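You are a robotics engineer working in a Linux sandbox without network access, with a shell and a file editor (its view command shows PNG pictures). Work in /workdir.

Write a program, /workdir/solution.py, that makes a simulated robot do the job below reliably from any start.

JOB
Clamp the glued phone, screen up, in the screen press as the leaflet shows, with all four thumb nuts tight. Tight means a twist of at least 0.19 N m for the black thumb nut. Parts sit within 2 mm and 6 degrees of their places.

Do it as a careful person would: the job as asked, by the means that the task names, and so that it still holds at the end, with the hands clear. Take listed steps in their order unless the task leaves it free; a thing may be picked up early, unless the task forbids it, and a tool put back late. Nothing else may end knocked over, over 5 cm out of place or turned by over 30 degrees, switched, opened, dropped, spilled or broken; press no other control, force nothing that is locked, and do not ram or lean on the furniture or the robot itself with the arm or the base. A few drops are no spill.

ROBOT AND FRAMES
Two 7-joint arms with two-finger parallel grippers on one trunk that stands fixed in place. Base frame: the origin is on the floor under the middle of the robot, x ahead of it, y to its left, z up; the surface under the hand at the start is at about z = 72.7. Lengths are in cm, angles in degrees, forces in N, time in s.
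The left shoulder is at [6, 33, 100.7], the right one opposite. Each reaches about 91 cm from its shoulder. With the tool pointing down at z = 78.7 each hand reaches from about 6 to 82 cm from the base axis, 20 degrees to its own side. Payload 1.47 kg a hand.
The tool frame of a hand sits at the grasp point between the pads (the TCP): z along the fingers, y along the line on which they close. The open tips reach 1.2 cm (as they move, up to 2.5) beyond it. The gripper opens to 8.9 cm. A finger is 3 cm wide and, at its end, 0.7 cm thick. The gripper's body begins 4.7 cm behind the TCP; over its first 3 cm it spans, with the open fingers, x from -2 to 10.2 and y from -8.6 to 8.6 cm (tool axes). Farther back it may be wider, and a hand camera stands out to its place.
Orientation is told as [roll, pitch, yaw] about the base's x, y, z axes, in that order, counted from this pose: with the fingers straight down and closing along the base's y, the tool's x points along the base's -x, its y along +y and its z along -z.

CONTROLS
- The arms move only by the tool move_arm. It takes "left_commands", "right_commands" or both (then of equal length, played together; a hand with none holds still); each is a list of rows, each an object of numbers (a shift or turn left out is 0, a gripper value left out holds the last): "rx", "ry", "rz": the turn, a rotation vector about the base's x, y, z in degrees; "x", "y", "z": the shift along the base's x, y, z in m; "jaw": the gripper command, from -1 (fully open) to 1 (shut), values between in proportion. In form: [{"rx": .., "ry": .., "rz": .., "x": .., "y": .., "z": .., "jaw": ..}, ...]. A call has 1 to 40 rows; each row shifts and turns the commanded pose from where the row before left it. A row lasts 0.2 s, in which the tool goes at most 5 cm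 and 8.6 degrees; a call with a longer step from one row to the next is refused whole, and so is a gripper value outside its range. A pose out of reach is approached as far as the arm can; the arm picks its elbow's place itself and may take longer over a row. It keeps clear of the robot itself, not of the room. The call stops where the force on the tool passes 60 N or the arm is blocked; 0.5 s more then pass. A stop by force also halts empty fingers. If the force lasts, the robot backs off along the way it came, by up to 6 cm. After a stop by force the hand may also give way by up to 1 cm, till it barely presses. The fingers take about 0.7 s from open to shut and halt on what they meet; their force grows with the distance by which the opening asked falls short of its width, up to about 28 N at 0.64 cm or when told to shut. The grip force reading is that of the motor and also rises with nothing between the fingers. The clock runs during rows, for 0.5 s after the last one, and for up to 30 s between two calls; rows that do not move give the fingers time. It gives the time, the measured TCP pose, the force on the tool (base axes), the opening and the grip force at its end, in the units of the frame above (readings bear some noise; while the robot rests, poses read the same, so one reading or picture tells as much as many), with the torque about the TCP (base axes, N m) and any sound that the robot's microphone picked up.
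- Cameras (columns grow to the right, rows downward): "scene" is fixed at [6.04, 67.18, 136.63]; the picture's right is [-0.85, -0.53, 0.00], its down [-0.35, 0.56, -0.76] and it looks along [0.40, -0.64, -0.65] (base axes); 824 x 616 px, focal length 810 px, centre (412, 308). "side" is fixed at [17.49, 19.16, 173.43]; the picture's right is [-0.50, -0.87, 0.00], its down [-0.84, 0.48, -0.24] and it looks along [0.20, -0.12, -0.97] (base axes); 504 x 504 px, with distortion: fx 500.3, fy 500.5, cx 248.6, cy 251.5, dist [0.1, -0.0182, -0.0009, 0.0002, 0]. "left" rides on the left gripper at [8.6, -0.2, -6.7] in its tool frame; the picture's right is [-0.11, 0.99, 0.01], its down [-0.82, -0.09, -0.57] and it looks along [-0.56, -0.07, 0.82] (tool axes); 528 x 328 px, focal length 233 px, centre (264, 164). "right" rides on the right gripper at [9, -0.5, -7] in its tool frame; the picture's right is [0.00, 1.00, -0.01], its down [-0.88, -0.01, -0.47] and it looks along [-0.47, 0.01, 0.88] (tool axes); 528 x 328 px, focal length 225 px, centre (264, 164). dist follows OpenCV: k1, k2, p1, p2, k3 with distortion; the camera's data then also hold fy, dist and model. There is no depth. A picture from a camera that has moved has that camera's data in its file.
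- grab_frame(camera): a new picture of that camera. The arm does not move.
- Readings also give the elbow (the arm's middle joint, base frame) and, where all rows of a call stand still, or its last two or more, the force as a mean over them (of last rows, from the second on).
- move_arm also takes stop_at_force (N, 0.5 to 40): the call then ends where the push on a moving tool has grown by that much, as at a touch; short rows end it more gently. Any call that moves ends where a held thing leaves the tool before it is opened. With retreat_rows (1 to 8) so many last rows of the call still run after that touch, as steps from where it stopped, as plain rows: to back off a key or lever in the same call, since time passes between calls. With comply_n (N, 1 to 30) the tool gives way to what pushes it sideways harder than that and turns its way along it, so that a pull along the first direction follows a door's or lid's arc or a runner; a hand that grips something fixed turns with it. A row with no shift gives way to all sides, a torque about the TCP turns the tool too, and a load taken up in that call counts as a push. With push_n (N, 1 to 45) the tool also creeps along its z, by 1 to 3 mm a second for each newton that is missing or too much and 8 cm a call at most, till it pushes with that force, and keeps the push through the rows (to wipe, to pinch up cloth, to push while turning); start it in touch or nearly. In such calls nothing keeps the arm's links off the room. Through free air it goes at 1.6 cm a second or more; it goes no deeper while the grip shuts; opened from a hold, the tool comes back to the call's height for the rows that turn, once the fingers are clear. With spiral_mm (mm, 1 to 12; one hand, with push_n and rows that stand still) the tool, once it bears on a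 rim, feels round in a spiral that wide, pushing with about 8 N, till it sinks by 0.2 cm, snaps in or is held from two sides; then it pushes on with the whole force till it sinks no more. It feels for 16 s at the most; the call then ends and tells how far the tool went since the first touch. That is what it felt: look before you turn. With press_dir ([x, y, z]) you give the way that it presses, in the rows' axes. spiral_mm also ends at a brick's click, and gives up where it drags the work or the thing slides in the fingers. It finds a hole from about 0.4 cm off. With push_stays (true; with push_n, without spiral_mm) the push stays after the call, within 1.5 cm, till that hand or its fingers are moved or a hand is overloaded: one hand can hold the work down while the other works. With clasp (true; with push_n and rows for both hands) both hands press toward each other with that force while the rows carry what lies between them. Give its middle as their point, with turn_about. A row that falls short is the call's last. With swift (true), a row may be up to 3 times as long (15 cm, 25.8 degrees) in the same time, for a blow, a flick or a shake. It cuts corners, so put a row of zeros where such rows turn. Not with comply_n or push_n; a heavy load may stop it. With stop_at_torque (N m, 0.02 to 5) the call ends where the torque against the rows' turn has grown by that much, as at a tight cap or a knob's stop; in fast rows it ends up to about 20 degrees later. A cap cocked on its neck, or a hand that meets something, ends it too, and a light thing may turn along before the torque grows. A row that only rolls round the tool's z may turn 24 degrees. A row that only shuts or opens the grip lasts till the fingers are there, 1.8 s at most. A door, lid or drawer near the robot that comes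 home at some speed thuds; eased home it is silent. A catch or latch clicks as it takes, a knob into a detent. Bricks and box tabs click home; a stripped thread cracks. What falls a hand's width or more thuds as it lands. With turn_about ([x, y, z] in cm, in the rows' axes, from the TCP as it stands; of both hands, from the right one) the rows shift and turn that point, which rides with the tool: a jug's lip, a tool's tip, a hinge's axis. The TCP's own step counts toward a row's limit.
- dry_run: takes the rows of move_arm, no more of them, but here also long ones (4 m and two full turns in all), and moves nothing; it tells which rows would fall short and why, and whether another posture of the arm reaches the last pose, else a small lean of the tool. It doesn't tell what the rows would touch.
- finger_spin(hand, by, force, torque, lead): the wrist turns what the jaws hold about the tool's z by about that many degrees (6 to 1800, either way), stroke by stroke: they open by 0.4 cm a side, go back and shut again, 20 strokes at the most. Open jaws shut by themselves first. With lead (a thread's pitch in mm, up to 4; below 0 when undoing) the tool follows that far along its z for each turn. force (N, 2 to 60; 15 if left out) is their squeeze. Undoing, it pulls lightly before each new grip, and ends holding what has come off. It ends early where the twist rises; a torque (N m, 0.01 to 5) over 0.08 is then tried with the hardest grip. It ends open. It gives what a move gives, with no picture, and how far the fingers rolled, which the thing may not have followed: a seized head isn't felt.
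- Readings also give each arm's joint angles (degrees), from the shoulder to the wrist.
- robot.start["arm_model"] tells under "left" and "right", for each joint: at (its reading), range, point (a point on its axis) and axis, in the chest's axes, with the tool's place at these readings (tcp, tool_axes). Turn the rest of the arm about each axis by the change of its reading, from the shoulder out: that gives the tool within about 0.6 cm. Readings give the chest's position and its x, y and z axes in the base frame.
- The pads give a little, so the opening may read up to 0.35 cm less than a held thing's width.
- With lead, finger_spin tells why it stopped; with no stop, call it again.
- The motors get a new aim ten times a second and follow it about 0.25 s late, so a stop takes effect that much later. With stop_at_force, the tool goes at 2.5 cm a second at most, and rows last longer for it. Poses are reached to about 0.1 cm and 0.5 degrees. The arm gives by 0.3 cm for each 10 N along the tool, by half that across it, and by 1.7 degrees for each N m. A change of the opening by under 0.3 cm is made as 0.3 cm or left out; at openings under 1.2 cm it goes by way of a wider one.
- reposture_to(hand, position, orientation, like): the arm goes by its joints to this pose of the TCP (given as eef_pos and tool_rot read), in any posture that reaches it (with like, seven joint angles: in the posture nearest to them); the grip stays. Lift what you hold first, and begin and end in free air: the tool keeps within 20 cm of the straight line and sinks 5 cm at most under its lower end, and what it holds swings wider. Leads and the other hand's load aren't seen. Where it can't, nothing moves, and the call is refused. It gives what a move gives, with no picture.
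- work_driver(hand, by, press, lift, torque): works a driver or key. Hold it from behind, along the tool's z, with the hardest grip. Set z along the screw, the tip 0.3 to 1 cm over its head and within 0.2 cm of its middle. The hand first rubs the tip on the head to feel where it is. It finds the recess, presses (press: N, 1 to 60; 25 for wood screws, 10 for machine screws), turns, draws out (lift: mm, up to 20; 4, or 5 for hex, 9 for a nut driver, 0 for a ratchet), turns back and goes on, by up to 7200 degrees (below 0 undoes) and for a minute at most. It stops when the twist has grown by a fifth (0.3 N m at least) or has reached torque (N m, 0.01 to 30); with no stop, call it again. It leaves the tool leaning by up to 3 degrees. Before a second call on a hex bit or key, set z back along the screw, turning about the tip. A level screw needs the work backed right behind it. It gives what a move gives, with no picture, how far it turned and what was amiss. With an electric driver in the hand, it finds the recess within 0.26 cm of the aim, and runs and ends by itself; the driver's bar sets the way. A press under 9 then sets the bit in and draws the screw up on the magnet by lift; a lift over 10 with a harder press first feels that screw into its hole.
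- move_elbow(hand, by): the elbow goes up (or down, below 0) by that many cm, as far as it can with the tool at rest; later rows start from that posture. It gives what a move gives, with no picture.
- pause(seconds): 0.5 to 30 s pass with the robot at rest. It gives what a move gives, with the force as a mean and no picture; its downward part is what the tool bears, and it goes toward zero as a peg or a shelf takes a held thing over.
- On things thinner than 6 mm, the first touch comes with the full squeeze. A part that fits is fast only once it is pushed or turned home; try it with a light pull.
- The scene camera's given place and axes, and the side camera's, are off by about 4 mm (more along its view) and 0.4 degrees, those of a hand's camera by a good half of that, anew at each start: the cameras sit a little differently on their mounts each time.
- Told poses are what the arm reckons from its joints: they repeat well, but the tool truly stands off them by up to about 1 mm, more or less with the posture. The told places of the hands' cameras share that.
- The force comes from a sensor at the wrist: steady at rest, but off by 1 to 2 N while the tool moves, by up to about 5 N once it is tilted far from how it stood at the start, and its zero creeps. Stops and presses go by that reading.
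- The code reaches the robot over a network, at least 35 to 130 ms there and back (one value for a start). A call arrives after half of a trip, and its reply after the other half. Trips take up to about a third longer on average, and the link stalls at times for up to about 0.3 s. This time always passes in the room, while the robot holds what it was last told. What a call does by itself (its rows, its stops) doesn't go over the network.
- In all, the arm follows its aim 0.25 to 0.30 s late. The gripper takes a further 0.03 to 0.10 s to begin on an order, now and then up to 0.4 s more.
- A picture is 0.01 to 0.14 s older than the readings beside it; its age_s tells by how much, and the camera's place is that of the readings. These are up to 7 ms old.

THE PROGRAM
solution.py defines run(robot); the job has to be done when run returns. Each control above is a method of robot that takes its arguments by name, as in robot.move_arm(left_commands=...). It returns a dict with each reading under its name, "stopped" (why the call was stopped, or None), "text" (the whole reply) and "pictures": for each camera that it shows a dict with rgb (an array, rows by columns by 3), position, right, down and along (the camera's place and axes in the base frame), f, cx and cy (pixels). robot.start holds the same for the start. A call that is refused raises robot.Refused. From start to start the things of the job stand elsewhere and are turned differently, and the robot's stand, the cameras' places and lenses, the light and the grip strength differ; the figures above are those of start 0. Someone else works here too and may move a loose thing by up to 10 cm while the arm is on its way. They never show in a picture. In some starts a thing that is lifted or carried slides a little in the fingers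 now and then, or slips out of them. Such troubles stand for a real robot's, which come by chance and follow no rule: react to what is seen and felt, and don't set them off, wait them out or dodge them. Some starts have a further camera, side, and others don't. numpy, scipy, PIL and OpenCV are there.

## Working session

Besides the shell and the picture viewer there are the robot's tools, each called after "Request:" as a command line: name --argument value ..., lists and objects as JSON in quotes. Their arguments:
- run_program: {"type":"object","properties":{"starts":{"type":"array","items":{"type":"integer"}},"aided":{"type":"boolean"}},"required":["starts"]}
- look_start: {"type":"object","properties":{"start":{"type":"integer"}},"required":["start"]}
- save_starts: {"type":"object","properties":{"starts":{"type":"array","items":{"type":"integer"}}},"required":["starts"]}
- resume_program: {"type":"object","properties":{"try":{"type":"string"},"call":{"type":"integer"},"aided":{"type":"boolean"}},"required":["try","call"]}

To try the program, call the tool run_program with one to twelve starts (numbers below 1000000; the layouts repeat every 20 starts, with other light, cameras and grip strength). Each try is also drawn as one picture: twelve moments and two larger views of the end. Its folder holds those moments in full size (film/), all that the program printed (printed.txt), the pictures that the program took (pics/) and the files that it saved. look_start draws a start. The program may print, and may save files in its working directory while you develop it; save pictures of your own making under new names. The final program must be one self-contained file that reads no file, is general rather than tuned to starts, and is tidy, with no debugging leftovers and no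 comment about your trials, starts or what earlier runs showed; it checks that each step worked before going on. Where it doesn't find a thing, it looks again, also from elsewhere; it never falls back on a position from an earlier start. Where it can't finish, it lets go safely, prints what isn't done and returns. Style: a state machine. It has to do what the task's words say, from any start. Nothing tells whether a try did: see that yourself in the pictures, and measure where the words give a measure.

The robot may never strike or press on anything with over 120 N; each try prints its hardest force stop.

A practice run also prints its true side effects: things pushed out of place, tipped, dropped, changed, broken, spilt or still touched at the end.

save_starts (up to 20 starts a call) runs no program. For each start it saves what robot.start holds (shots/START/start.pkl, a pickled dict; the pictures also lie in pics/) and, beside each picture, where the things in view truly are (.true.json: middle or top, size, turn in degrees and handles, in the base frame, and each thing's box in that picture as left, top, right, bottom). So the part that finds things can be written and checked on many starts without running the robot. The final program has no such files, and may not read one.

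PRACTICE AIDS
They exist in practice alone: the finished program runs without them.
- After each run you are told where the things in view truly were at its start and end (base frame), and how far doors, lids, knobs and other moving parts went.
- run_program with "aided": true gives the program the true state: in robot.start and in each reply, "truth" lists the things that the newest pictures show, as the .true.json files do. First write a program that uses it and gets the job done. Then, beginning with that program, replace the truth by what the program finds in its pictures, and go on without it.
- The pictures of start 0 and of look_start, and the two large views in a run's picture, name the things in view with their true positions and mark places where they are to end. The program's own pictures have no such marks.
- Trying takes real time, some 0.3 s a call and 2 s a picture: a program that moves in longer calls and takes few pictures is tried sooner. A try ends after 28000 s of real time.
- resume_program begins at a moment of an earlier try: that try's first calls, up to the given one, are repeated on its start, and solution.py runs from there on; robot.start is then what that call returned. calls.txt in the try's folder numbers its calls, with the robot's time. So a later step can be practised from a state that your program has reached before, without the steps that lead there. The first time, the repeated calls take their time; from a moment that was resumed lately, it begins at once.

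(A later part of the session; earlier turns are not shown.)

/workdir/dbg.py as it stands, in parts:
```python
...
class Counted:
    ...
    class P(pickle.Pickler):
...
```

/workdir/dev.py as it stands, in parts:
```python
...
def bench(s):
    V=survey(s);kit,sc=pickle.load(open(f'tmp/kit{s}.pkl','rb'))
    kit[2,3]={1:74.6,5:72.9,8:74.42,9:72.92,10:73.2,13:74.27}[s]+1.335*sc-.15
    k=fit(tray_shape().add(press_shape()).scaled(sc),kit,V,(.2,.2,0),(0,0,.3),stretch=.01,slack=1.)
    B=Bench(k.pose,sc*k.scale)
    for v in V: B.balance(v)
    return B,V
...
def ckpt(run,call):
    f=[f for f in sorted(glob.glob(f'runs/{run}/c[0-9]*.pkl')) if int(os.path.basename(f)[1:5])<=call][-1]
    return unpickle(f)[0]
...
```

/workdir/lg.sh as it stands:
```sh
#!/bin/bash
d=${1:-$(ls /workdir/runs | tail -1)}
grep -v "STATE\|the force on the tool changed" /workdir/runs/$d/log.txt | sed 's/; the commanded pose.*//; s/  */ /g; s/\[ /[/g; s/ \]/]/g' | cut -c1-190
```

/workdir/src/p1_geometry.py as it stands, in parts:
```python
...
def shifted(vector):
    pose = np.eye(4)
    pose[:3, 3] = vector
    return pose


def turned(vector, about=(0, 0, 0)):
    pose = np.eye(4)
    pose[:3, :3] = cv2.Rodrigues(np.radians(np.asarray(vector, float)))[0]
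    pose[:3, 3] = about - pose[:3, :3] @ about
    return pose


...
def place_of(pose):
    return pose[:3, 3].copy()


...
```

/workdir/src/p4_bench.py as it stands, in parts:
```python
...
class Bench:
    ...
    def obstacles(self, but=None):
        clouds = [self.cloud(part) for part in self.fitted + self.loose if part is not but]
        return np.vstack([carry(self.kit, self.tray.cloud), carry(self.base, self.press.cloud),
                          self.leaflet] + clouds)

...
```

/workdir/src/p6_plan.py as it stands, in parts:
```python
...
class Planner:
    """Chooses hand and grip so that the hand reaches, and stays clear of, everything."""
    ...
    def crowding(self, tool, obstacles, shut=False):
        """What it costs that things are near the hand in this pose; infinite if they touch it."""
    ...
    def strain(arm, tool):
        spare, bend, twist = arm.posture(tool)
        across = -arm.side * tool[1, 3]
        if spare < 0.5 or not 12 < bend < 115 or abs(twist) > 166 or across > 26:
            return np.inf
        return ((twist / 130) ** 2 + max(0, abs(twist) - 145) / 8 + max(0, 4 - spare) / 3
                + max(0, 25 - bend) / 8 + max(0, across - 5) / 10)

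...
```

```bash
cd /workdir && cat src/p6_plan.py
```

```text
# ---------------------------------------------------------------- planning

WIDTHS = dict(dowel=0.75, mould=5.6, phone=5.56, pad=5.4, sleeve=1.7, plate=1.42, washer=2.09,
              nut=2.8)
# Heights of the fingers' lowest corner above a part's underside, the better first.
TIP_HEIGHTS = dict(dowel=(1.1, 1.6), mould=(-0.04,), phone=(0.05, 0.3), pad=(-0.02, 0.15),
                   sleeve=(0.3, 1.0), plate=(1.1,), washer=(-0.35, -0.04), nut=(0.3, 0.85))
PLAY = 1.2  # by so much the fingers open wider than a part
RELAY_COST = 8.0
OVERREACH = 16  # the wrist goes no farther beyond the tray's ends, where the room is unknown
NOTCH = 7.5  # the turn from one pose of a stroke to the next


@dataclass(eq=False)
class Grip:
    tool: np.ndarray  # the tool's pose in the part's frame
    cost: float
    overhang: float  # how far the fingers reach below the upright part

    @property
    def upright(self):
        """Whether it is a grip from above on the standing part."""
        return self.tool[2, 2] < -0.8


@dataclass
class Move:
    """A part's way from where it lies to its seat, or to a place from where it gets there."""
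    part: Part
    cost: float = 0.0
    arm: Arm = None
    grip: Grip = None
    pick: np.ndarray = None  # poses of the tool
    place: np.ndarray = None
    seat: int = None

    @property
    def goal(self):
        return self.place @ inverse(self.grip.tool)


def grips_for(kind, scale):
    tip = tip_reach(WIDTHS[kind] * scale) + SKIN
    top = part_shape(kind).cloud[:, 2].max() * scale

    def by_corner(x, height, lean):
        return tool_pose([x, 0, height], 180, lean) @ shifted([1.5 if lean >= 0 else -1.5, 0, -tip])

    tools = []
    for lean, (rank, low) in itertools.product((0, 10, 20, 30, 45), enumerate(TIP_HEIGHTS[kind])):
        slope = max(np.tan(np.radians(lean)), 0.01)
        tool = by_corner(-min(1.5, 0.4 * (top - low) / slope), low, lean)
        for along in (0,) if kind in ROUND else (1.2,) if kind == "pad" else (0, -1.2, 1.2):
            tools.append((shifted(X * along) @ tool, lean / 15 + rank + abs(along)))
    if kind == "phone":
        tools += [(turned(Z * 180) @ tool, cost) for tool, cost in tools]
    if kind in ("dowel", "sleeve"):
        # Taken with the hand leaning back, a lying part stands once the hand leans far forward.
        end = (2.2 if kind == "dowel" else 1.75) - top / 2
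        for x, lean in ((end, -28), (-1.5, 0), (-0.6, 15), (-0.2, 30)):
            tools.append((inverse(lying(kind, scale)) @ by_corner(x, 0, lean), 2 + abs(lean) / 10))
    corners = [[-1.5, 0, tip], [1.5, 0, tip]]
    return [Grip(tool, cost, max(0, -carry(tool, corners)[:, 2].min())) for tool, cost in tools]


def symmetries(kind):
    spins = [turned(Z * a) for a in range(0, 360, 15 if kind in ROUND else 180)]
    if kind in ("dowel", "sleeve"):
        spins += [turned(X * 180, Z * HEIGHTS[kind] / 2) @ spin for spin in spins]
    return spins[:1] if kind == "phone" else spins


def gap_to(boxes, points):
    """The least distance from boxes to points that are given in the boxes' frame."""
    outside = np.maximum(np.abs(points[:, None] - boxes[:, :3]) - boxes[:, 3:], 0)
    return np.sqrt((outside ** 2).sum(2).min(initial=100.0))


def corners_of(boxes):
    return (boxes[:, None, :3] + boxes[:, None, 3:] * lattice(*[(-1, 1)] * 3)).reshape(-1, 3)


def cheapest(ways):
    """The way, given as (cost, ...), that costs least."""
    cost, *way = min(ways, key=lambda way: way[0], default=[np.inf])
    if cost == np.inf:
        raise Setback("a place on the press is out of reach")
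    return way


class Planner:
    """Chooses hand and grip so that the hand reaches, and stays clear of, everything."""

    def __init__(self, bench, arms, kind):
        self.bench, self.arms, self.kind = bench, arms, kind
        self.grips = grips_for(kind, bench.scale)
        self.width = WIDTHS[kind] * bench.scale

    def crowding(self, tool, obstacles, shut=False):
        """What it costs that things are near the hand in this pose; infinite if they touch it."""
        fingers = (finger_boxes(0) if shut else finger_boxes(self.width, PLAY)) + [0, 0, SKIN, 0, 0, 0]
        tips, body = carry(tool, corners_of(fingers)), carry(tool, corners_of(HAND_BOXES))
        local = carry(inverse(tool), obstacles)
        near = (obstacles[:, 2] > tips[:, 2].min() + 0.08) & (np.abs(local[:, 0]) < 3)
        room = min(gap_to(fingers, local[near]),
                   gap_to(HAND_BOXES, local[obstacles[:, 2] > body[:, 2].min() - 1.5]) - 0.3)
        points = np.vstack([tips + 0.1 * Z, body - 0.4 * Z])
        wrist = carry(inverse(self.bench.kit) @ tool, -Z * HAND_LENGTH)
        if (room < 0.05 or (points[:, 2] < self.bench.ground(points)).any()
                or abs(wrist[1]) > TRAY[3] + OVERREACH):
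            return np.inf
        return 4 * max(0, 0.8 - room)

    def holds(self, pose, but, guided=False):
        """For each (arm, grip) that can hold a part in this pose: the cost and the tool's pose.

        A part that is guided may be let go a little above the pose.
        """
        obstacles = self.bench.obstacles(but)
        obstacles = obstacles[np.linalg.norm((obstacles - place_of(pose))[:, :2], axis=1) < 24]
        found = {}
        for grip, spin in itertools.product(self.grips, symmetries(self.kind)):
            tool = shifted(Z * grip.overhang * guided) @ pose @ spin @ grip.tool
            if abs(tool[2, 1]) > 0.25 or tool[2, 2] > -0.4 or tool[2, 0] < -0.52:
                continue
            costs = {arm: self.strain(arm, tool) for arm in self.arms}
            if min(costs.values()) < np.inf:
                crowding = self.crowding(tool, obstacles)
                for arm, cost in costs.items():
                    if cost + crowding < found.get((arm, grip), (np.inf,))[0]:
                        found[arm, grip] = cost + crowding, tool
        return found

    @staticmethod
    def strain(arm, tool):
        spare, bend, twist = arm.posture(tool)
        across = -arm.side * tool[1, 3]
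        if spare < 0.5 or not 12 < bend < 115 or abs(twist) > 166 or across > 26:
            return np.inf
        return ((twist / 130) ** 2 + max(0, abs(twist) - 145) / 8 + max(0, 4 - spare) / 3
                + max(0, 25 - bend) / 8 + max(0, across - 5) / 10)

    def touches(self, point, busy):
        """Ways to put shut fingertips on a point: (cost, arm, the tool's pose)."""
        obstacles, ways = self.bench.obstacles(), []
        obstacles = obstacles[obstacles[:, 2] > point[2] + 0.2]
        for arm, yaw, lean in itertools.product(self.arms, range(60, 301, 20), (0, 10, 20, 30)):
            tool = tool_pose(point, yaw, lean) @ shifted([min(lean / 14, 1.4), 0, -tip_reach(0) - SKIN])
            tool[2, 3] += (1.5 - min(lean / 14, 1.4)) * np.sin(np.radians(lean))
            cost = self.strain(arm, tool) + lean / 15 + (arm is not busy)
            ways.append((cost + self.crowding(tool, obstacles, True), arm, tool))
        return [way for way in ways if way[0] < np.inf]

    def swivel(self, arm, axis):
        """The turns about an upright axis, two notches apart, that the hand has room for.

        They are in order, and end on the side with more room.
        """
        obstacles = self.bench.obstacles()

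        def free(angle):
            tool = turned(Z * angle, axis) @ shifted(-Z * HOLE_DEPTH) @ arm.pose
            return self.strain(arm, tool) + self.crowding(tool, obstacles) < 4.5

        less, more = sorted((list(itertools.takewhile(free, side * 2 * NOTCH * np.arange(1, 7)))
                             for side in (-arm.side, arm.side)), key=len)
        return less[::-1] + [0] + more

    def pinches(self, dowel, busy):
        """The best arm, and two of its poses, to pinch a fitted dowel from two directions."""
        obstacles, ways = self.bench.obstacles(dowel), []
        tools = [(grip.cost, dowel.pose @ turned(Z * angle) @ grip.tool)
                 for grip in self.grips if grip.upright for angle in range(0, 360, 15)]
        for arm in self.arms:
            rated = [(cost + self.strain(arm, tool), tool) for cost, tool in tools]
            rated = [(cost + self.crowding(tool, obstacles), tool) for cost, tool in rated if cost < np.inf]
            ways += [(a[0] + b[0] + 12 * abs(a[1][:, 1] @ b[1][:, 1]) + (arm is not busy), arm, a[1], b[1])
                     for a, b in itertools.combinations(rated, 2)]
        return cheapest(ways)

    def strokes(self, nut, busy):
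        """Ways to turn a nut on its stud, the best first: (arm, clockwise poses of the tool)."""
        obstacles, ways = self.bench.obstacles(nut), []
        for arm, grip in itertools.product(self.arms, self.grips[::len(TIP_HEIGHTS["nut"])]):
            tools = [nut.pose @ turned(-Z * angle) @ grip.tool for angle in np.arange(0, 360, NOTCH)]
            first = np.argmax([arm.posture(tool)[2] for tool in tools])
            for free, run in itertools.groupby(tools[first:] + tools[:first], key=lambda tool: (
                    self.strain(arm, tool) < 4.5 and arm.posture(tool)[0] > 1.2
                    and self.crowding(tool, obstacles) < 0.5)):
                run = list(run)
                if free and len(run) > 5:
                    upright = run[0][2, 2] < -0.999
                    ways.append((len(run) * (1 + upright) * (1 + 0.2 * (arm is busy)), arm, run))
        return [way[1:] for way in sorted(ways, key=lambda way: -way[0])]

    def goals(self, part):
        """For each (arm, grip): the cost, the tool's pose and the number of the best free seat."""
        found = {}
        for number in self.bench.free_seats(self.kind):
            for key, (cost, tool) in self.holds(self.bench.seat(self.kind, number), part, True).items():
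                if cost < found.get(key, (np.inf,))[0]:
                    found[key] = cost, tool, number
        return found

    def spots(self, part):
        """Poses in which a part can be set down, to be taken anew."""
        bench, kind = self.bench, self.kind
        places = [(x, y) for x in (-5.5, -8.0, -14.5) for y in (-32, -25, -19, -13, 0, 13, 19, 25)]
        places += [riser[:2] for riser in RISERS]
        rests = [turned(Z * a) for a in range(0, 360 if kind == "phone" else 180, 45)]
        if kind in ("dowel", "sleeve") and tilt_of(part.pose) > 45:
            places = [(0, 0), (-11, 0), (-6.5, 13), (-6.5, 22), (-3.5, -26)] + places[-4:]
            rests = [rest @ lying(kind, bench.scale) for rest in rests]
            if kind == "dowel":  # by a rim, since the fingers that stand it up reach below it
                for side in (-1, 1):
                    yield bench.on_press(0.7 - PRESS[2], 2.3 * side, 0)
                    yield bench.on_press(0, side * (PRESS[3] - 0.7), 0)
                    for x in (-10, -6, 2):
                        yield bench.at(x, TRAY[1] + side * (TRAY[3] - 0.7), TRAY_TOP)
        elif kind in ROUND:
            rests = rests[:1]
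        obstacles, cloud = bench.obstacles(part), bench.shapes[kind].cloud
        box = np.r_[bench.shapes[kind].middle, np.ptp(cloud, axis=0) / 2 + 1.5 * Z][None]
        for (x, y), rest in itertools.product(places, rests):
            pose = bench.at(x, y, 0)
            pose[2, 3] = floor = bench.ground(place_of(pose)[None])[0]
            higher = obstacles[obstacles[:, 2] > floor + 0.05]
            if gap_to(box, carry(inverse(pose @ rest), higher)) > 0.7:
                yield pose @ rest

    def moves(self, part, relays=0):
        """The first moves of the ways that bring a part to a seat with so many stops."""
        goals = self.goals(part)
        stops = [self.holds(spot, part) for spot in self.spots(part)] if relays else []
        for _ in range(relays):
            onward, goals = goals, {}
            for holds in stops:
                rest = min((cost + key[1].cost + onward[key][0] for key, (cost, _) in holds.items()
                            if key in onward), default=np.inf)
                for key, (cost, tool) in holds.items():
                    if cost + rest + RELAY_COST < goals.get(key, (np.inf,))[0]:
                        goals[key] = cost + rest + RELAY_COST, tool, None
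        return [Move(part, cost + grip.cost + goals[arm, grip][0], arm, grip, tool, *goals[arm, grip][1:])
                for (arm, grip), (cost, tool) in self.holds(part.pose, part).items()
                if (arm, grip) in goals]
```

```bash
cd /workdir && cat src/p5_arm.py; cat dev.py dbg.py
```

```text
# ---------------------------------------------------------------- arms

DOWN = np.diag([-1.0, 1.0, -1.0, 1.0])  # the tool at roll, pitch and yaw 0
FULL_OPEN = 8.88
HAND_LENGTH = 24.7  # from the TCP to the wrist
GIVE = 0.015  # cm by which the arm gives across the tool, for each newton


class Setback(Exception):
    """A step did not go as meant."""


def tool_pose(position, yaw, lean=0.0):
    """At yaw 180 the camera is on the far side of the hand; leaning raises it."""
    return level(position, yaw) @ DOWN @ turned(Y * lean)


def tool_yaw(pose):
    return heading(pose[:3, 1]) - 90


def tool_lean(pose):
    return np.degrees(np.arcsin(pose[2, 0]))


def rows_for(poses):
    """Rows of move_arm that lead from the first of these poses through the others."""
    return [dict(zip(("x", "y", "z", "rx", "ry", "rz"),
                     np.r_[(place_of(b) - place_of(a)) / 100, turn_between(a, b)].tolist()))
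            for a, b in zip(poses, poses[1:])]


def jaw_row(width):
    return dict(jaw=float(np.clip(1 - 2 * width / FULL_OPEN, -1, 1)))


class Arm:
    def __init__(self, robot, name):
        self.robot, self.name = robot, name
        self.side = 1 if name == "left" else -1
        self.shoulder = np.array([6.0, 33.0 * self.side, 100.7])
        self.home = tool_pose([38, 44 * self.side, 106], 180)
        self.readings = robot.start
        self.mount_error = np.eye(4)
        self.offset = np.zeros(3)  # of the tool from where the joints put it
        self.lost = False  # whether a thing has left the fingers since they last moved

    def read(self, key):
        return np.array(self.readings[f"{self.name}_{key}"], float)

    @property
    def pose(self):
        pose = shifted(self.read("eef_pos") + self.offset)
        pose[:3, :3] = Rotation.from_euler("xyz", self.read("tool_rot"), degrees=True).as_matrix()
        return pose @ DOWN

    @property
    def width(self):
        return float(self.read("width"))

    def above(self, pose):
        return self.pose[2, 3] - pose[2, 3]

    def twist_about(self, point):
        """The torque on the tool about an upright axis through the point, in N m."""
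        lever = (place_of(self.pose) - point) / 100
        return self.read("ft_torque")[2] + np.cross(lever, self.read("force"))[2]

    def posture(self, pose):
        """With the elbow up: the reach to spare, the wrist's bend and its twist from the middle."""
        axis = pose[:3, 2]
        wrist = place_of(pose) - HAND_LENGTH * axis - self.shoulder
        forearm = wrist
        for _ in range(3):
            joint = wrist - 7.6 * unit(forearm - axis * (forearm @ axis))
            span, out = np.linalg.norm(joint), unit(joint)
            droop = np.arccos(min((span ** 2 + 35.2 ** 2 - 29.8 ** 2) / (70.4 * span), 1)) + 0.22
            forearm = np.cos(droop) * out - np.sin(droop) * unit(Z - out * out[2])
        return min(63.8 - span, (span - 11.5) / 2), angle_between(forearm, axis), heading(forearm @ pose[:3, :3])

    def between(self, start, goal, step=3.5, turn=7.5):
        """Poses along a straight way that turns the hand the way its last joint can."""
        spin = wrap(tool_yaw(goal) - tool_yaw(start))
        swing = turn_between(start, turned(-Z * spin) @ goal)
        way, origin = place_of(goal) - place_of(start), place_of(start)

        def poses(spin, count):
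            return [shifted(way * s) @ turned(Z * spin * s, origin) @ turned(swing * s, origin)
                    @ start for s in np.linspace(0, 1, count + 1)]

        def worst_twist(spin):
            return np.abs(np.unwrap([self.posture(p)[2] for p in poses(spin, 10)], period=360)).max()

        if abs(spin) > 15 or np.linalg.norm(way) > 15:
            spin = min(spin, spin - 360 * np.sign(spin), key=worst_twist)
        steps = max(np.linalg.norm(way) / step, (abs(spin) + np.linalg.norm(swing)) / turn)
        return poses(spin, int(steps) + 1)[1:]

    def call(self, control, **arguments):
        """Use a control; gives why it was stopped, or None."""
        self.readings = getattr(self.robot, control)(**arguments)
        self.lost |= "left the tool" in (self.readings["stopped"] or "")
        return self.readings["stopped"]

    def play(self, rows, **options):
        for first in range(0, len(rows), 40):
            stopped = self.call("move_arm", **{f"{self.name}_commands": rows[first:first + 40]},
                                **options)
            if stopped:
                return stopped
        return None

    def follow(self, poses, width=None, **options):
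        """Go through the poses and come to rest; gives why it was stopped, or None."""
        rows = rows_for([self.pose] + poses) + [{}, {}]
        if width is not None:
            rows[0].update(jaw_row(width))
        return self.play(rows, **options)

    def go(self, goal, width=None, step=3.5, **options):
        return self.follow(self.between(self.pose, goal, step), width, **options)

    def feel(self, goal, force=5.0, step=0.12, **options):
        """Go slowly toward the goal; tells whether something was met."""
        return bool(self.go(goal, step=step, stop_at_force=force, **options))

    def shift(self, way, step=0.6):
        return self.go(shifted(way) @ self.pose, step=step)

    def bear_down(self, force, seconds, poses=(), **options):
        """Creep straight down till the tool pushes with this force, through the poses and after."""
        rows = rows_for([self.pose, *poses]) + [{}] * round(5 * seconds)
        return self.play(rows, push_n=force, press_dir=[0, 0, -1], **options)

    def set_width(self, width):
        self.play([jaw_row(width)])
        self.lost = False

    def tuck_elbow(self):
        """Raise the elbow where it has swung far aside, above all outward, into the room."""
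        out = unit(carry(self.pose, -Z * HAND_LENGTH) - self.shoulder)
        elbow, up = self.read("elbow") - self.shoulder, unit(Z - out * out[2])
        swing = self.side * np.degrees(np.arctan2(np.cross(up, out) @ elbow, up @ elbow))
        if not -40 < swing < 20:
            before = self.pose  #DBG
            with contextlib.suppress(self.robot.Refused):
                self.call("move_elbow", hand=self.name, by=20)
            elbow = self.read("elbow") - self.shoulder; log("tuck", self.name, round(swing), round(self.side * np.degrees(np.arctan2(np.cross(up, out) @ elbow, up @ elbow))), distance(before, self.pose))  #DBG

    def can_follow(self, poses):
        picks = np.unique(np.linspace(0, len(poses) - 1, 40).round().astype(int))
        rows = rows_for([self.pose] + [poses[i] for i in picks])
        try:
            reply = self.robot.dry_run(**{f"{self.name}_commands": rows})
        except self.robot.Refused:
            return False
        if "every row" not in reply["text"]: log("dry", reply["text"][:300])  #DBG
        return f"{self.name} hand would fall short" not in reply

    def picture(self):
        return self.robot.grab_frame(camera=self.name)["pictures"][self.name]

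    def view_of(self, picture, pose, width):
        view = View(picture, shifted(self.offset) @ camera_pose(picture) @ self.mount_error)
        view.covers.append((finger_shape(width), pose, 0.02))
        return view

    def look(self):
        return self.view_of(self.picture(), self.pose, self.width)

    def calibrate(self, shots):
        """Find how the camera truly sits from the fingers in its (picture, pose, width) shots."""
        mounts = [inverse(pose) @ shifted(self.offset) @ camera_pose(picture) for picture, pose, _ in shots]
        views = [View(picture, mount) for (picture, _, _), mount in zip(shots, mounts)]
        mount = mounts[0]
        fingers = fit([finger_outline(width) for _, _, width in shots], np.eye(4), views,
                      (0.15, 0.15, 0.3), 0.2, axes=mount[:3, :3], pivot=place_of(mount),
                      slack=0.1, noise=0.8)
        if fingers.score > 0.6:
            self.mount_error = inverse(fingers.pose @ mount) @ mount
        log("mount", self.name, place_of(self.mount_error), turn_between(np.eye(4), self.mount_error), fingers.score)  #DBG

    def unwind(self):
        """From anywhere in free air, take the usual posture at the resting place."""
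        turn = Rotation.from_matrix((self.home @ DOWN)[:3, :3]).as_euler("xyz", degrees=True)
        self.call("reposture_to", hand=self.name, position=place_of(self.home).tolist(),
                  orientation=turn.tolist(), like=[-20, -35, 0, 135, 0, 75, -20])


import glob,pickle,json,os,sys,time
exec(''.join(open(f).read() for f in sorted(glob.glob('/workdir/src/p*.py'))))
exec(open('/workdir/dbg.py').read())
from montage import montage
np.set_printoptions(precision=2,suppress=True,linewidth=200)
def overlay(view,items,size=None,pad=12,k=2):
    P=[]
    for shape,pose in items:
        e=shape.edges_from((inverse(pose)@view.pose)[:3,3],view.focal);p=carry(pose,e[:,:3]);P.append(view.project(p[view.sees(p)]))
    im=np.clip(view.image[...,::-1],0,255).astype(np.uint8);lo=np.zeros(2)
    if size and len(P[0]):
        lo=np.maximum(P[0].min(0)-pad,0).astype(int);hi=(P[0].max(0)+pad).astype(int);im=im[lo[1]:hi[1],lo[0]:hi[0]]
    if size: k=size/max(im.shape)
    im=cv2.resize(im,None,fx=k,fy=k,interpolation=cv2.INTER_CUBIC)
    for j,uv in enumerate(P):
        for q in (uv-lo+.5)*k: cv2.circle(im,(int(q[0]),int(q[1])),1 if k>3 else 0,[(0,255,255),(255,0,255),(0,255,0)][j%3],-1)
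    return im
DOWN_=np.diag([-1.,1.,-1.,1.])
def toolpose(rd,h):
    p=shifted(rd[h+'_eef_pos']);p[:3,:3]=Rotation.from_euler('xyz',rd[h+'_tool_rot'],degrees=True).as_matrix();return p@DOWN_
def load(pattern):
    out=[]
    for f in sorted(glob.glob(pattern)):
        d=pickle.load(open(f,'rb'));(h,p),=d['pictures'].items();out.append((h,p,d['last']))
    return out
def calib(D):
    M=inverse(toolpose(D[0][2],D[0][0]))@camera_pose(D[0][1])
    F=fit([finger_outline(rd[h+'_width']) for h,p,rd in D],np.eye(4),[View(p,M) for h,p,rd in D],(0.15,0.15,0.3),0.15,axes=M[:3,:3],pivot=place_of(M),slack=0.1,noise=1.0)
    return inverse(M)@inverse(F.pose)@M
def mkviews(D,E):
    V=[]
    for h,p,rd in D:
        v=View(p,camera_pose(p)@E);v.covers.append((finger_shape(rd[h+'_width']),toolpose(rd,h),0.15));V.append(v)
    return V
def survey(s):
    V=[]
    for c in 'lr':
        D=load(f'runs/006_start{s}/{c}?.pkl');V+=mkviews(D,calib(D))
    return V
NAMES={'brass dowel':'dowel','blue mould':'mould','glued phone':'phone','foam pad':'pad','clear pressure plate':'plate','red stop sleeve':'sleeve','white washer':'washer','black thumb nut':'nut'}
def truth(s):
    T={}
    for f in glob.glob(f'shots/{s}/pics/*.true.json'):
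        for t in json.load(open(f))['things']:
            if t['name'] in NAMES: T[tuple(t['centre'])]=t
    return list(T.values())
def bench(s):
    V=survey(s);kit,sc=pickle.load(open(f'tmp/kit{s}.pkl','rb'))
    kit[2,3]={1:74.6,5:72.9,8:74.42,9:72.92,10:73.2,13:74.27}[s]+1.335*sc-.15
    k=fit(tray_shape().add(press_shape()).scaled(sc),kit,V,(.2,.2,0),(0,0,.3),stretch=.01,slack=1.)
    B=Bench(k.pose,sc*k.scale)
    for v in V: B.balance(v)
    return B,V
def log(*a): print(*a)
def ckpt(run,call):
    f=[f for f in sorted(glob.glob(f'runs/{run}/c[0-9]*.pkl')) if int(os.path.basename(f)[1:5])<=call][-1]
    return unpickle(f)[0]
def viewat(job,run,call):
    (h,p,rd),=load(f'runs/{run}/v{call:04d}.pkl');a=job.arms[h=='right'];a.readings=rd;job.arm=a
    return job.bench.balance(a.view_of(p,a.pose,a.width))
def zoom(v,items,centre,half=30,k=8):
    u=np.clip(v.project(np.array([centre]))[0].round().astype(int),half,v.size-half);im=cv2.resize(v.image[u[1]-half:u[1]+half,u[0]-half:u[0]+half,::-1].astype(np.uint8),None,fx=k,fy=k,interpolation=cv2.INTER_CUBIC)
    for j,(S,P) in enumerate(items):
        e=carry(P,S.edges_from((inverse(P)@v.pose)[:3,3],v.focal)[:,:3])
        for w in (v.project(e[v.sees(e)])-u+half+.5)*k: cv2.circle(im,(int(w[0]),int(w[1])),1,[(0,255,255),(255,0,255),(0,255,0)][j%3],-1)
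    return im
Arm.offset=np.zeros(3); Arm.lost=False
import pickle, time, os
np.set_printoptions(precision=2, suppress=True, linewidth=250)
CALLS = [0]
def log(*a):
    with open("log.txt", "a") as f:
        print(f"[{CALLS[0]}]", *[round(float(x), 3) if isinstance(x, (float, np.floating)) else x for x in a], file=f)
class Counted:
    def __init__(s, r):
        s.r, s.start, s.Refused, s.last = r, r.start, r.Refused, r.start
    def __getattr__(s, n):
        if n.startswith('__'): raise AttributeError(n)
        def f(**k):
            CALLS[0] += 1
            o = getattr(s.r, n)(**k)
            if n == "grab_frame":
                pickle.dump(dict(o, last={k: v for k, v in s.last.items() if k != "pictures"}), open(f"v{CALLS[0]:04d}.pkl", "wb"))
            elif n != "dry_run":
                s.last = o
                if o["stopped"]: log("  stop:", o["stopped"][:170])
            return o
        return f
RESUME = None
def checkpoint(job, state):
    r = job.robot
    for o in [job] + job.arms: o.robot = None
    for a in job.arms: a.readings = {k: v for k, v in a.readings.items() if k != "pictures"}
    class P(pickle.Pickler):
        def persistent_id(s, o):
            return o.__name__ if isinstance(o, type) and globals().get(o.__name__) is o else None
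    P(open(f"c{CALLS[0]:04d}_{state.name}.pkl", "wb")).dump((job, state.name, CALLS[0]))
    for o in [job] + job.arms: o.robot = r
def unpickle(f):
    class U(pickle.Unpickler):
        def persistent_load(s, n): return globals()[n]
    return U(open(f, "rb")).load()
def restore(robot):
    job, state, CALLS[0] = unpickle(RESUME)
    for o in [job] + job.arms: o.robot = robot
    for a in job.arms: a.readings = robot.start if "left_eef_pos" in robot.start else a.readings
    return job, State[state]
def resume(robot):
    job, state = restore(robot)
    job.run(state)
def resume(robot):
    job, state = restore(robot)
    job.bench.set_scale(job.bench.scale); vars(job.bench).setdefault('base', job.bench.kit)
    for k, v in vars(Job(robot)).items(): vars(job).setdefault(k, v)
    job.run(state)
def resume(robot):
    job, state = restore(robot)
    job.bench.set_scale(job.bench.scale); vars(job.bench).setdefault('base', job.bench.kit)
    fresh = Job(robot)
    for k, v in vars(fresh).items(): vars(job).setdefault(k, v)
    for a, b in zip(job.arms, fresh.arms):
        for k, v in vars(b).items(): vars(a).setdefault(k, v)
    job.state = state
    job.run()
```

```bash
cd /workdir && cat src/p2_models.py | sed -n 1,60p && ls runs/039_start114/c* && cat > t39.py <<'E'
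from dev import *
for run,c in (('039_start114',86),('039_start106',87),('039_start117',143),('039_start104',116),('039_start114',135)):
    job=ckpt(run,c-8); m=job.move; P=Planner(job.bench,job.arms,'dowel'); ob=job.bench.obstacles()
    axis=place_of(m.goal)
    for dz in (0,-0.2):
        print(run,dz,[ (a, round(P.strain(m.arm,t),1), round(P.crowding(t,ob),1)) for a in range(-90,91,15) for t in [turned(Z*a,axis)@shifted(Z*dz)@m.place]])
E
python t39.py
```

```text
# ---------------------------------------------------------------- models

class Shape:
    """Upright blocks and posts with marks on them: their edges and their surface."""

    def __init__(self):
        # An edge sample: point, step along the edge, normals of both faces, and the
        # height of the side face where the edge shows against that face too.
        self.edges = np.zeros((0, 13))
        self.solids = np.zeros((0, 8))  # middle, half sizes, whether round, whether clear
        self.cloud = np.zeros((0, 3))

    def _edge(self, points, steps, face, side, rim=0.0):
        columns = [np.broadcast_to(c, points.shape) for c in (points, steps, face, side)]
        self.edges = np.vstack([self.edges, np.c_[np.hstack(columns), [rim] * len(points)]])

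    def line(self, a, b, face=Z, side=Z, rim=0.0, step=0.25):
        a, b = np.array(a, float), np.array(b, float)
        count = int(np.clip(np.linalg.norm(b - a) / step, 3, 100))
        points = a + np.outer(np.arange(count) + 0.5, b - a) / count
        self._edge(points, (b - a) / count, face, side, rim)
        return self

    def ring(self, x, y, z, radius, face=Z, outline=False, rim=0.0):
        out = compass(int(12 + 20 * radius))
        steps = np.cross(Z, out) * 2 * np.pi * radius / len(out)
        self._edge([x, y, z] + out * radius, steps, face, out if outline else face, rim)
        return self

    def frame(self, x, y, z, hx, hy, corner=0.1, face=Z, outline=False, rim=0.0):
        for out, far, half in ((X, hx, hy), (-X, hx, hy), (Y, hy, hx), (-Y, hy, hx)):
            middle, along = [x, y, z] + out * far, np.cross(Z, out) * (half - corner)
            self.line(middle - along, middle + along, face, out if outline else face, rim)
        return self

    def block(self, x, y, hx, hy, low, high, corner=0.1, rim=False, clear=False):
        self.frame(x, y, high, hx, hy, corner, Z, True, rim * (high - low))
        self.frame(x, y, low, hx, hy, corner, -Z, True)
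        if high - low > 1.5:
            for a, b in CORNERS:
                foot = np.array([x + a * (hx - 0.04), y + b * (hy - 0.04), low + 0.2])
                self.line(foot, foot + Z * (high - low - 0.4), a * X, b * Y)
        solid = [x, y, (low + high) / 2, hx, hy, (high - low) / 2, False, clear]
        self.solids = np.vstack([self.solids, solid])
        xs, ys = spread(-hx, hx, 0.5), spread(-hy, hy, 0.5)
        points = np.vstack([lattice(xs, [-hy, hy], [low, high]),
                            lattice([-hx, hx], ys, [low, high]),
                            lattice(xs[2:-1:2], ys[2:-1:2], [low, high])])
        self.cloud = np.vstack([self.cloud, points + [x, y, 0]])
        return self

    def post(self, x, y, radius, low, high, chamfer=0.0, rim=False):
        self.ring(x, y, high - chamfer, radius, Z, True, rim * (high - low))
        self.ring(x, y, low + chamfer, radius, -Z, True)
        solid = [x, y, (low + high) / 2, radius, radius, (high - low) / 2 - chamfer, True, False]
        self.solids = np.vstack([self.solids, solid])
        out = compass(int(6 + 10 * radius)) * radius
        self.cloud = np.vstack([self.cloud] + [out + [x, y, z] for z in spread(low, high, 1)])
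        return self

runs/039_start114/c0000_SURVEY.pkl
runs/039_start114/c0024_GAUGE.pkl
runs/039_start114/c0046_SEARCH.pkl
runs/039_start114/c0065_CHOOSE.pkl
runs/039_start114/c0066_PICK.pkl
runs/039_start114/c0074_INSERT.pkl
runs/039_start114/c0088_PRESS_HOME.pkl
runs/039_start114/c0102_STRAIGHTEN.pkl
runs/039_start114/c0117_CHECK.pkl
runs/039_start114/c0117_CHOOSE.pkl
runs/039_start114/c0118_PICK.pkl
runs/039_start114/c0126_INSERT.pkl
runs/039_start114/c0137_PRESS_HOME.pkl
runs/039_start114/c0146_STRAIGHTEN.pkl
runs/039_start114/c0161_CHECK.pkl
runs/039_start114/c0161_CHOOSE.pkl
runs/039_start114/c0162_PICK.pkl
runs/039_start114/c0170_INSERT.pkl
runs/039_start114/c0181_CHECK.pkl
runs/039_start114/c0184_CHOOSE.pkl
runs/039_start114/c0185_PICK.pkl
runs/039_start114/c0193_INSERT.pkl
runs/039_start114/c0219_CHECK.pkl
runs/039_start114/c0222_CHOOSE.pkl
runs/039_start114/c0223_PICK.pkl
runs/039_start114/c0231_INSERT.pkl
runs/039_start114/c0246_PRESS_HOME.pkl
runs/039_start114/c0254_CHECK.pkl
runs/039_start114/c0257_CHOOSE.pkl
runs/039_start114/calls.txt
039_start114 0 [(-90, np.float64(1.0), np.float64(1.5)), (-75, np.float64(0.8), np.float64(2.0)), (-60, np.float64(0.6), 0), (-45, np.float64(0.5), 0), (-30, np.float64(0.3), 0), (-15, np.float64(0.2), 0), (0, np.float64(0.1), 0), (15, np.float64(0.0), np.float64(2.0)), (30, np.float64(0.0), np.float64(1.5)), (45, np.float64(0.0), np.float64(1.5)), (60, np.float64(0.0), np.float64(1.7)), (75, np.float64(0.1), np.float64(1.5)), (90, np.float64(0.1), np.float64(1.5))]
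039_start114 -0.2 [(-90, np.float64(1.0), np.float64(1.5)), (-75, np.float64(0.8), np.float64(2.0)), (-60, np.float64(0.6), 0), (-45, np.float64(0.5), 0), (-30, np.float64(0.3), 0), (-15, np.float64(0.2), 0), (0, np.float64(0.1), 0), (15, np.float64(0.0), np.float64(2.0)), (30, np.float64(0.0), np.float64(1.5)), (45, np.float64(0.0), np.float64(1.5)), (60, np.float64(0.0), np.float64(1.7)), (75, np.float64(0.1), np.float64(1.5)), (90, np.float64(0.1), np.float64(1.5))]
039_start106 0 [(-90, np.float64(0.2), np.float64(0.6)), (-75, np.float64(0.1), np.float64(0.7)), (-60, np.float64(0.0), np.float64(0.8)), (-45, np.float64(0.0), np.float64(0.7)), (-30, np.float64(0.0), np.float64(0.6)), (-15, np.float64(0.0), np.float64(1.2)), (0, np.float64(0.1), 0), (15, np.float64(0.1), 0), (30, np.float64(0.2), 0), (45, np.float64(0.3), 0), (60, np.float64(0.5), 0), (75, np.float64(0.7), np.float64(1.2)), (90, np.float64(0.9), np.float64(0.6))]
039_start106 -0.2 [(-90, np.float64(0.2), np.float64(0.6)), (-75, np.float64(0.1), np.float64(0.7)), (-60, np.float64(0.0), np.float64(0.8)), (-45, np.float64(0.0), np.float64(0.7)), (-30, np.float64(0.0), np.float64(0.6)), (-15, np.float64(0.0), np.float64(1.2)), (0, np.float64(0.1), 0), (15, np.float64(0.1), 0), (30, np.float64(0.2), 0), (45, np.float64(0.3), 0), (60, np.float64(0.5), 0), (75, np.float64(0.7), np.float64(1.2)), (90, np.float64(0.9), np.float64(0.6))]
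039_start117 0 [(-90, np.float64(0.2), np.float64(0.4)), (-75, np.float64(0.1), np.float64(0.7)), (-60, np.float64(0.1), np.float64(0.7)), (-45, np.float64(0.0), np.float64(0.7)), (-30, np.float64(0.0), np.float64(0.4)), (-15, np.float64(0.0), np.float64(1.0)), (0, np.float64(0.0), 0), (15, np.float64(0.1), 0), (30, np.float64(0.2), 0), (45, np.float64(0.3), 0), (60, np.float64(0.4), 0), (75, np.float64(0.6), np.float64(1.0)), (90, np.float64(0.8), np.float64(0.4))]
039_start117 -0.2 [(-90, np.float64(0.2), np.float64(0.4)), (-75, np.float64(0.1), np.float64(0.7)), (-60, np.float64(0.1), np.float64(0.7)), (-45, np.float64(0.0), np.float64(0.7)), (-30, np.float64(0.0), np.float64(0.4)), (-15, np.float64(0.0), np.float64(1.0)), (0, np.float64(0.0), 0), (15, np.float64(0.1), 0), (30, np.float64(0.2), 0), (45, np.float64(0.3), 0), (60, np.float64(0.4), 0), (75, np.float64(0.6), np.float64(1.0)), (90, np.float64(0.8), np.float64(0.4))]
039_start104 0 [(-90, np.float64(1.3), inf), (-75, np.float64(0.6), np.float64(2.9)), (-60, np.float64(0.2), np.float64(0.8)), (-45, np.float64(0.0), np.float64(2.9)), (-30, np.float64(0.0), inf), (-15, np.float64(0.3), np.float64(1.0)), (0, np.float64(0.9), 0), (15, inf, 0), (30, inf, 0), (45, inf, np.float64(1.3)), (60, inf, inf), (75, inf, np.float64(2.5)), (90, inf, np.float64(0.5))]
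039_start104 -0.2 [(-90, np.float64(1.3), inf), (-75, np.float64(0.6), np.float64(2.9)), (-60, np.float64(0.2), np.float64(0.8)), (-45, np.float64(0.0), np.float64(2.9)), (-30, np.float64(0.0), inf), (-15, np.float64(0.3), np.float64(1.2)), (0, np.float64(0.9), 0), (15, inf, 0), (30, inf, 0), (45, inf, np.float64(1.6)), (60, inf, inf), (75, inf, np.float64(2.5)), (90, inf, np.float64(0.5))]
039_start114 0 [(-90, inf, inf), (-75, inf, np.float64(1.5)), (-60, inf, 0), (-45, inf, 0), (-30, inf, 0), (-15, np.float64(1.1), 0), (0, np.float64(0.7), 0), (15, np.float64(0.5), np.float64(1.4)), (30, np.float64(0.4), inf), (45, np.float64(0.5), np.float64(1.7)), (60, np.float64(0.7), inf), (75, np.float64(1.0), np.float64(1.4)), (90, inf, 0)]
039_start114 -0.2 [(-90, inf, inf), (-75, inf, np.float64(1.7)), (-60, inf, 0), (-45, inf, 0), (-30, inf, 0), (-15, np.float64(1.1), 0), (0, np.float64(0.7), 0), (15, np.float64(0.5), np.float64(1.4)), (30, np.float64(0.4), inf), (45, np.float64(0.5), np.float64(1.7)), (60, np.float64(0.7), inf), (75, np.float64(1.0), np.float64(1.4)), (90, inf, 0)]
```

```bash
cd /workdir && ./lg.sh 039_start102 | awk '/\[121\] MOVE/,/MOVE mould/' ; echo; ./lg.sh 039_start119 | awk '/\[70\] MOVE/,0' | grep -v "^\[[0-9]*\] \(found\|cand\)" | head -70
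```

```text
[121] MOVE dowel left 0.436 relays 0 [31.09 13.84 74.15] yaw/lean [149. 0. 119. 0.] seat 0
[123] seen [-0.2 -0.05 -0.] 0.0 [0.94 0.84] [-0. -0. -0.] 0.868
[125] seen [-0.03 0.07 0.07] 0.0 [0.9 0.82] [-0.02 0.01 0.07] 0.809
[127] down [0.05 0.07 -0.01] False
[128] grip 0.018 27.3 [0.4 0.2 0.1]
[131] tuck left 23 9 0.028
[132] held [0.03 0.02 0.03] [0.17 0.06 -0.] 0.693 [0.03 0.02 -0.29] [0.26 3.14 -0.04] 0.962
[132] SLID 4.749
[132] press [-0.11 0.15 0.] [0.05 -0.45 -0.05] 0.871 864
[135] held [0.02 0.01 0.02] [0.21 0.02 -0.01] 0.919 [-0.01 0. 0.05] [0.32 0.37 -0.04] 0.927
[135] press [0.12 -0.08 0.] [0.18 0.09 0.02] 0.938 1138
[137] first [-0.01 -0.05 0.55] [-0.06 0.01 -0.01] [-0.2 0.6 2.6] -0.01
[138] entry [0.15 -0.15 0.55] [-0.36 -0.27 -0.11] [-0.3 -0.1 7.9] -0.011
[139] spiral [0.14 0.19 0.55] [-0.41 -0.18 -1.11] [-0.6 -2. 7.8] -0.014
[139] SETBACK the dowel did not find its hole 
[142] held [0. 0.01 -0.01] [0.06 0.09 -0.] 0.94 [0.07 0.01 -0.05] [0.08 1.06 -0.01] 0.944
[142] press [-0.13 0.08 0.] [0.08 -0.36 0.] 0.88 851
[145] held [-0. 0.04 -0.] [0.22 0.02 -0.02] 0.93 [-0.03 0.04 0.04] [0.34 0.68 -0.07] 0.943
[145] press [0.11 -0.08 0.] [0.18 0.11 -0.01] 0.939 1147
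[154] first [0.07 0.01 0.54] [0.21 -0.07 -0.01] [-0.9 1. 3.9] 0.001
[155] entry [0.11 -0.04 0.54] [0.09 -0.25 -0.01] [-1.1 1.2 8.3] 0.001
[156] spiral [-0.41 0.57 0.12] [-1.1 -0.79 -0.4] [-2.7 2.8 14.6] -0.066
[162] touch left [0.07 -0.09 -0.01] -200.0 0.0
[163] MOVE mould left 2.97 relays 0 [48.26 19.1 74.59] yaw/lean [186. -0. 179. 0.] seat 0

[70] MOVE dowel right 0.133 relays 0 [52.72 -29.34 73.23] yaw/lean [188. 0. 248. 0.] seat 1
[72] seen [-0.01 -0.04 0.] 0.0 [0.94 0.66] [0. -0. 0.] 0.848
[74] seen [-0.02 -0.04 0.] 0.0 [0.94 0.73] [-0.01 -0.01 0.] 0.951
[76] down [-0.01 0. -0.02] False
[77] grip 0.024 27.8 [-0.1 -0.3 0.3]
[80] held [-0.03 -0.01 -0.01] [0.08 -0.09 0.] 0.869 [-0.15 0.06 0.09] [0.17 -0.39 -0.05] 0.886
[80] press [-0.08 -0.04 0.] [0.06 0.32 -0.03] 0.905 1105
[83] held [-0. -0.04 0.] [0.09 -0.02 -0.] 0.79 [-0. 0.03 0.01] [0.15 0.06 -0.] 0.854
[83] press [0.02 0.02 0.] [0.14 0.11 0.01] 0.867 893
[86] first [0.02 -0.01 0.75] [0. -0. -0.] [-1.7 -0.6 2.9] 0.01
[87] entry [0.02 0.01 0.71] [-0.09 0.04 0.] [-3.9 -1.7 7.9] -0.0
[88] spiral [-0.33 0.93 0.38] [0.41 -1.9 -1.32] [1.9 -1.9 6.9] 0.002
[94] touch right [0.07 -0.06 -0.42] -160.0 0.0
[94] SETBACK the dowel is not home 
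[108] tuck left 27 13 0.088
[115] again [-0.18 0.56 0.] -3.059 0.88 0
[115] stock mould [69.41 2.61 73.68] t0 q0.72
[115] stock phone [66.46 9.75 73.82] t0 q0.97
[115] stock pad [65.86 18.68 73.73] t0 q0.91
[115] stock nut [69.56 -20.51 73.4] t0 q1.00 [56.22 -11.63 73.4] t0 q0.97 [52.16 -23.4 72.66] t0 q0.91 [50.41 -13. 72.66] t0 q0.82
[115] stock plate [73.62 -36.59 73.51] t4 q0.81
[115] stock sleeve [51.61 1.31 73.6] t0 q0.99 [47.77 8.53 72.86] t0 q0.98 [53.65 19.07 73.6] t0 q0.97 [53.49 -7.63 73.6] t0 q0.87
[115] stock washer [62.86 -22.09 73.64] t0 q0.92 [63.62 -27.95 73.64] t0 q0.92 [65.3 -39.68 73.64] t0 q0.90 [64.49 -33.82 73.64] t0 q0.83
[115] stock dowel [57.95 -16.18 73.97] t0 q0.76
[115] stock dowel [61.84 -10.76 74.91] t9 q0.90 [57.95 -16.18 73.97] t0 q0.76
[115] SETBACK a place on the press is out of reach 
[135] again [-0.06 0.03 0.] -0.029 0.822 0
[135] stock mould [69.38 2.64 73.68] t0 q0.79
[135] stock phone [66.42 9.74 73.82] t0 q0.75
[135] stock pad [65.83 18.67 73.73] t0 q0.93
[135] stock nut [69.55 -20.51 73.4] t0 q1.00 [52.11 -23.4 72.66] t0 q0.97 [50.39 -12.94 72.66] t0 q0.94 [56.23 -11.56 73.4] t0 q0.94
[135] stock plate [73.63 -36.57 73.51] t3 q0.94
[135] stock sleeve [53.46 -7.61 73.6] t0 q1.00 [51.57 1.31 73.6] t0 q0.98 [53.63 19.07 73.6] t0 q0.97 [47.72 8.53 72.86] t0 q0.96
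[135] stock washer [64.49 -33.75 73.64] t0 q0.86 [63.58 -27.9 73.64] t0 q0.82 [65.31 -39.61 73.64] t0 q0.82 [62.79 -22.07 73.64] t0 q0.77
[135] stock dowel [57.92 -16.19 73.97] t0 q0.85
[135] stock dowel [57.92 -16.19 73.97] t0 q0.85
[136] MOVE dowel right 0.117 relays 0 [57.92 -16.19 73.97] yaw/lean [188. 0. 245. 0.] seat 1
[138] seen [-0.02 -0.04 0.] 0.0 [0.87 0.73] [-0. -0.01 0.] 0.749
[140] seen [-0. -0.05 0.] 0.0 [0.91 0.8] [0. -0.02 0.] 0.906
[142] down [0.03 0.02 0.1] False
[143] grip 0.024 27.9 [-0.5 0.2 0.5]
[146] tuck right 21 16 0.051
[147] held [-0.01 -0.03 -0.] [0.13 -0. 0.] 0.945 [-0.04 -0.03 0.04] [0.17 0.55 0.01] 0.921
[147] press [-0.15 -0.03 0.] [0.02 0.3 -0.12] 0.914 1099
[149] short [61.81 -10.88 79.84] [61.78 -10.87 78.58] [0.04 0.09 0.1] [2.4 39. 23.6 94.2 -19.1 50.8 -31.4]
[152] held [-0.02 -0.03 -0.01] [0.11 -0.02 0.] 0.93 [-0.08 0.03 0.04] [0.31 0.64 -0.05] 0.853
[152] press [0.02 -0. 0.] [0.07 0.25 0.04] 0.923 1098
[154] short [61.94 -10.84 79.8] [61.94 -10.84 78.58] [-0.35 -0.5 0.1] [2.4 39.5 23.5 93.3 -18.3 51.5 -32.1]
[158] put down [0.08 -0.04 -0.03]
```

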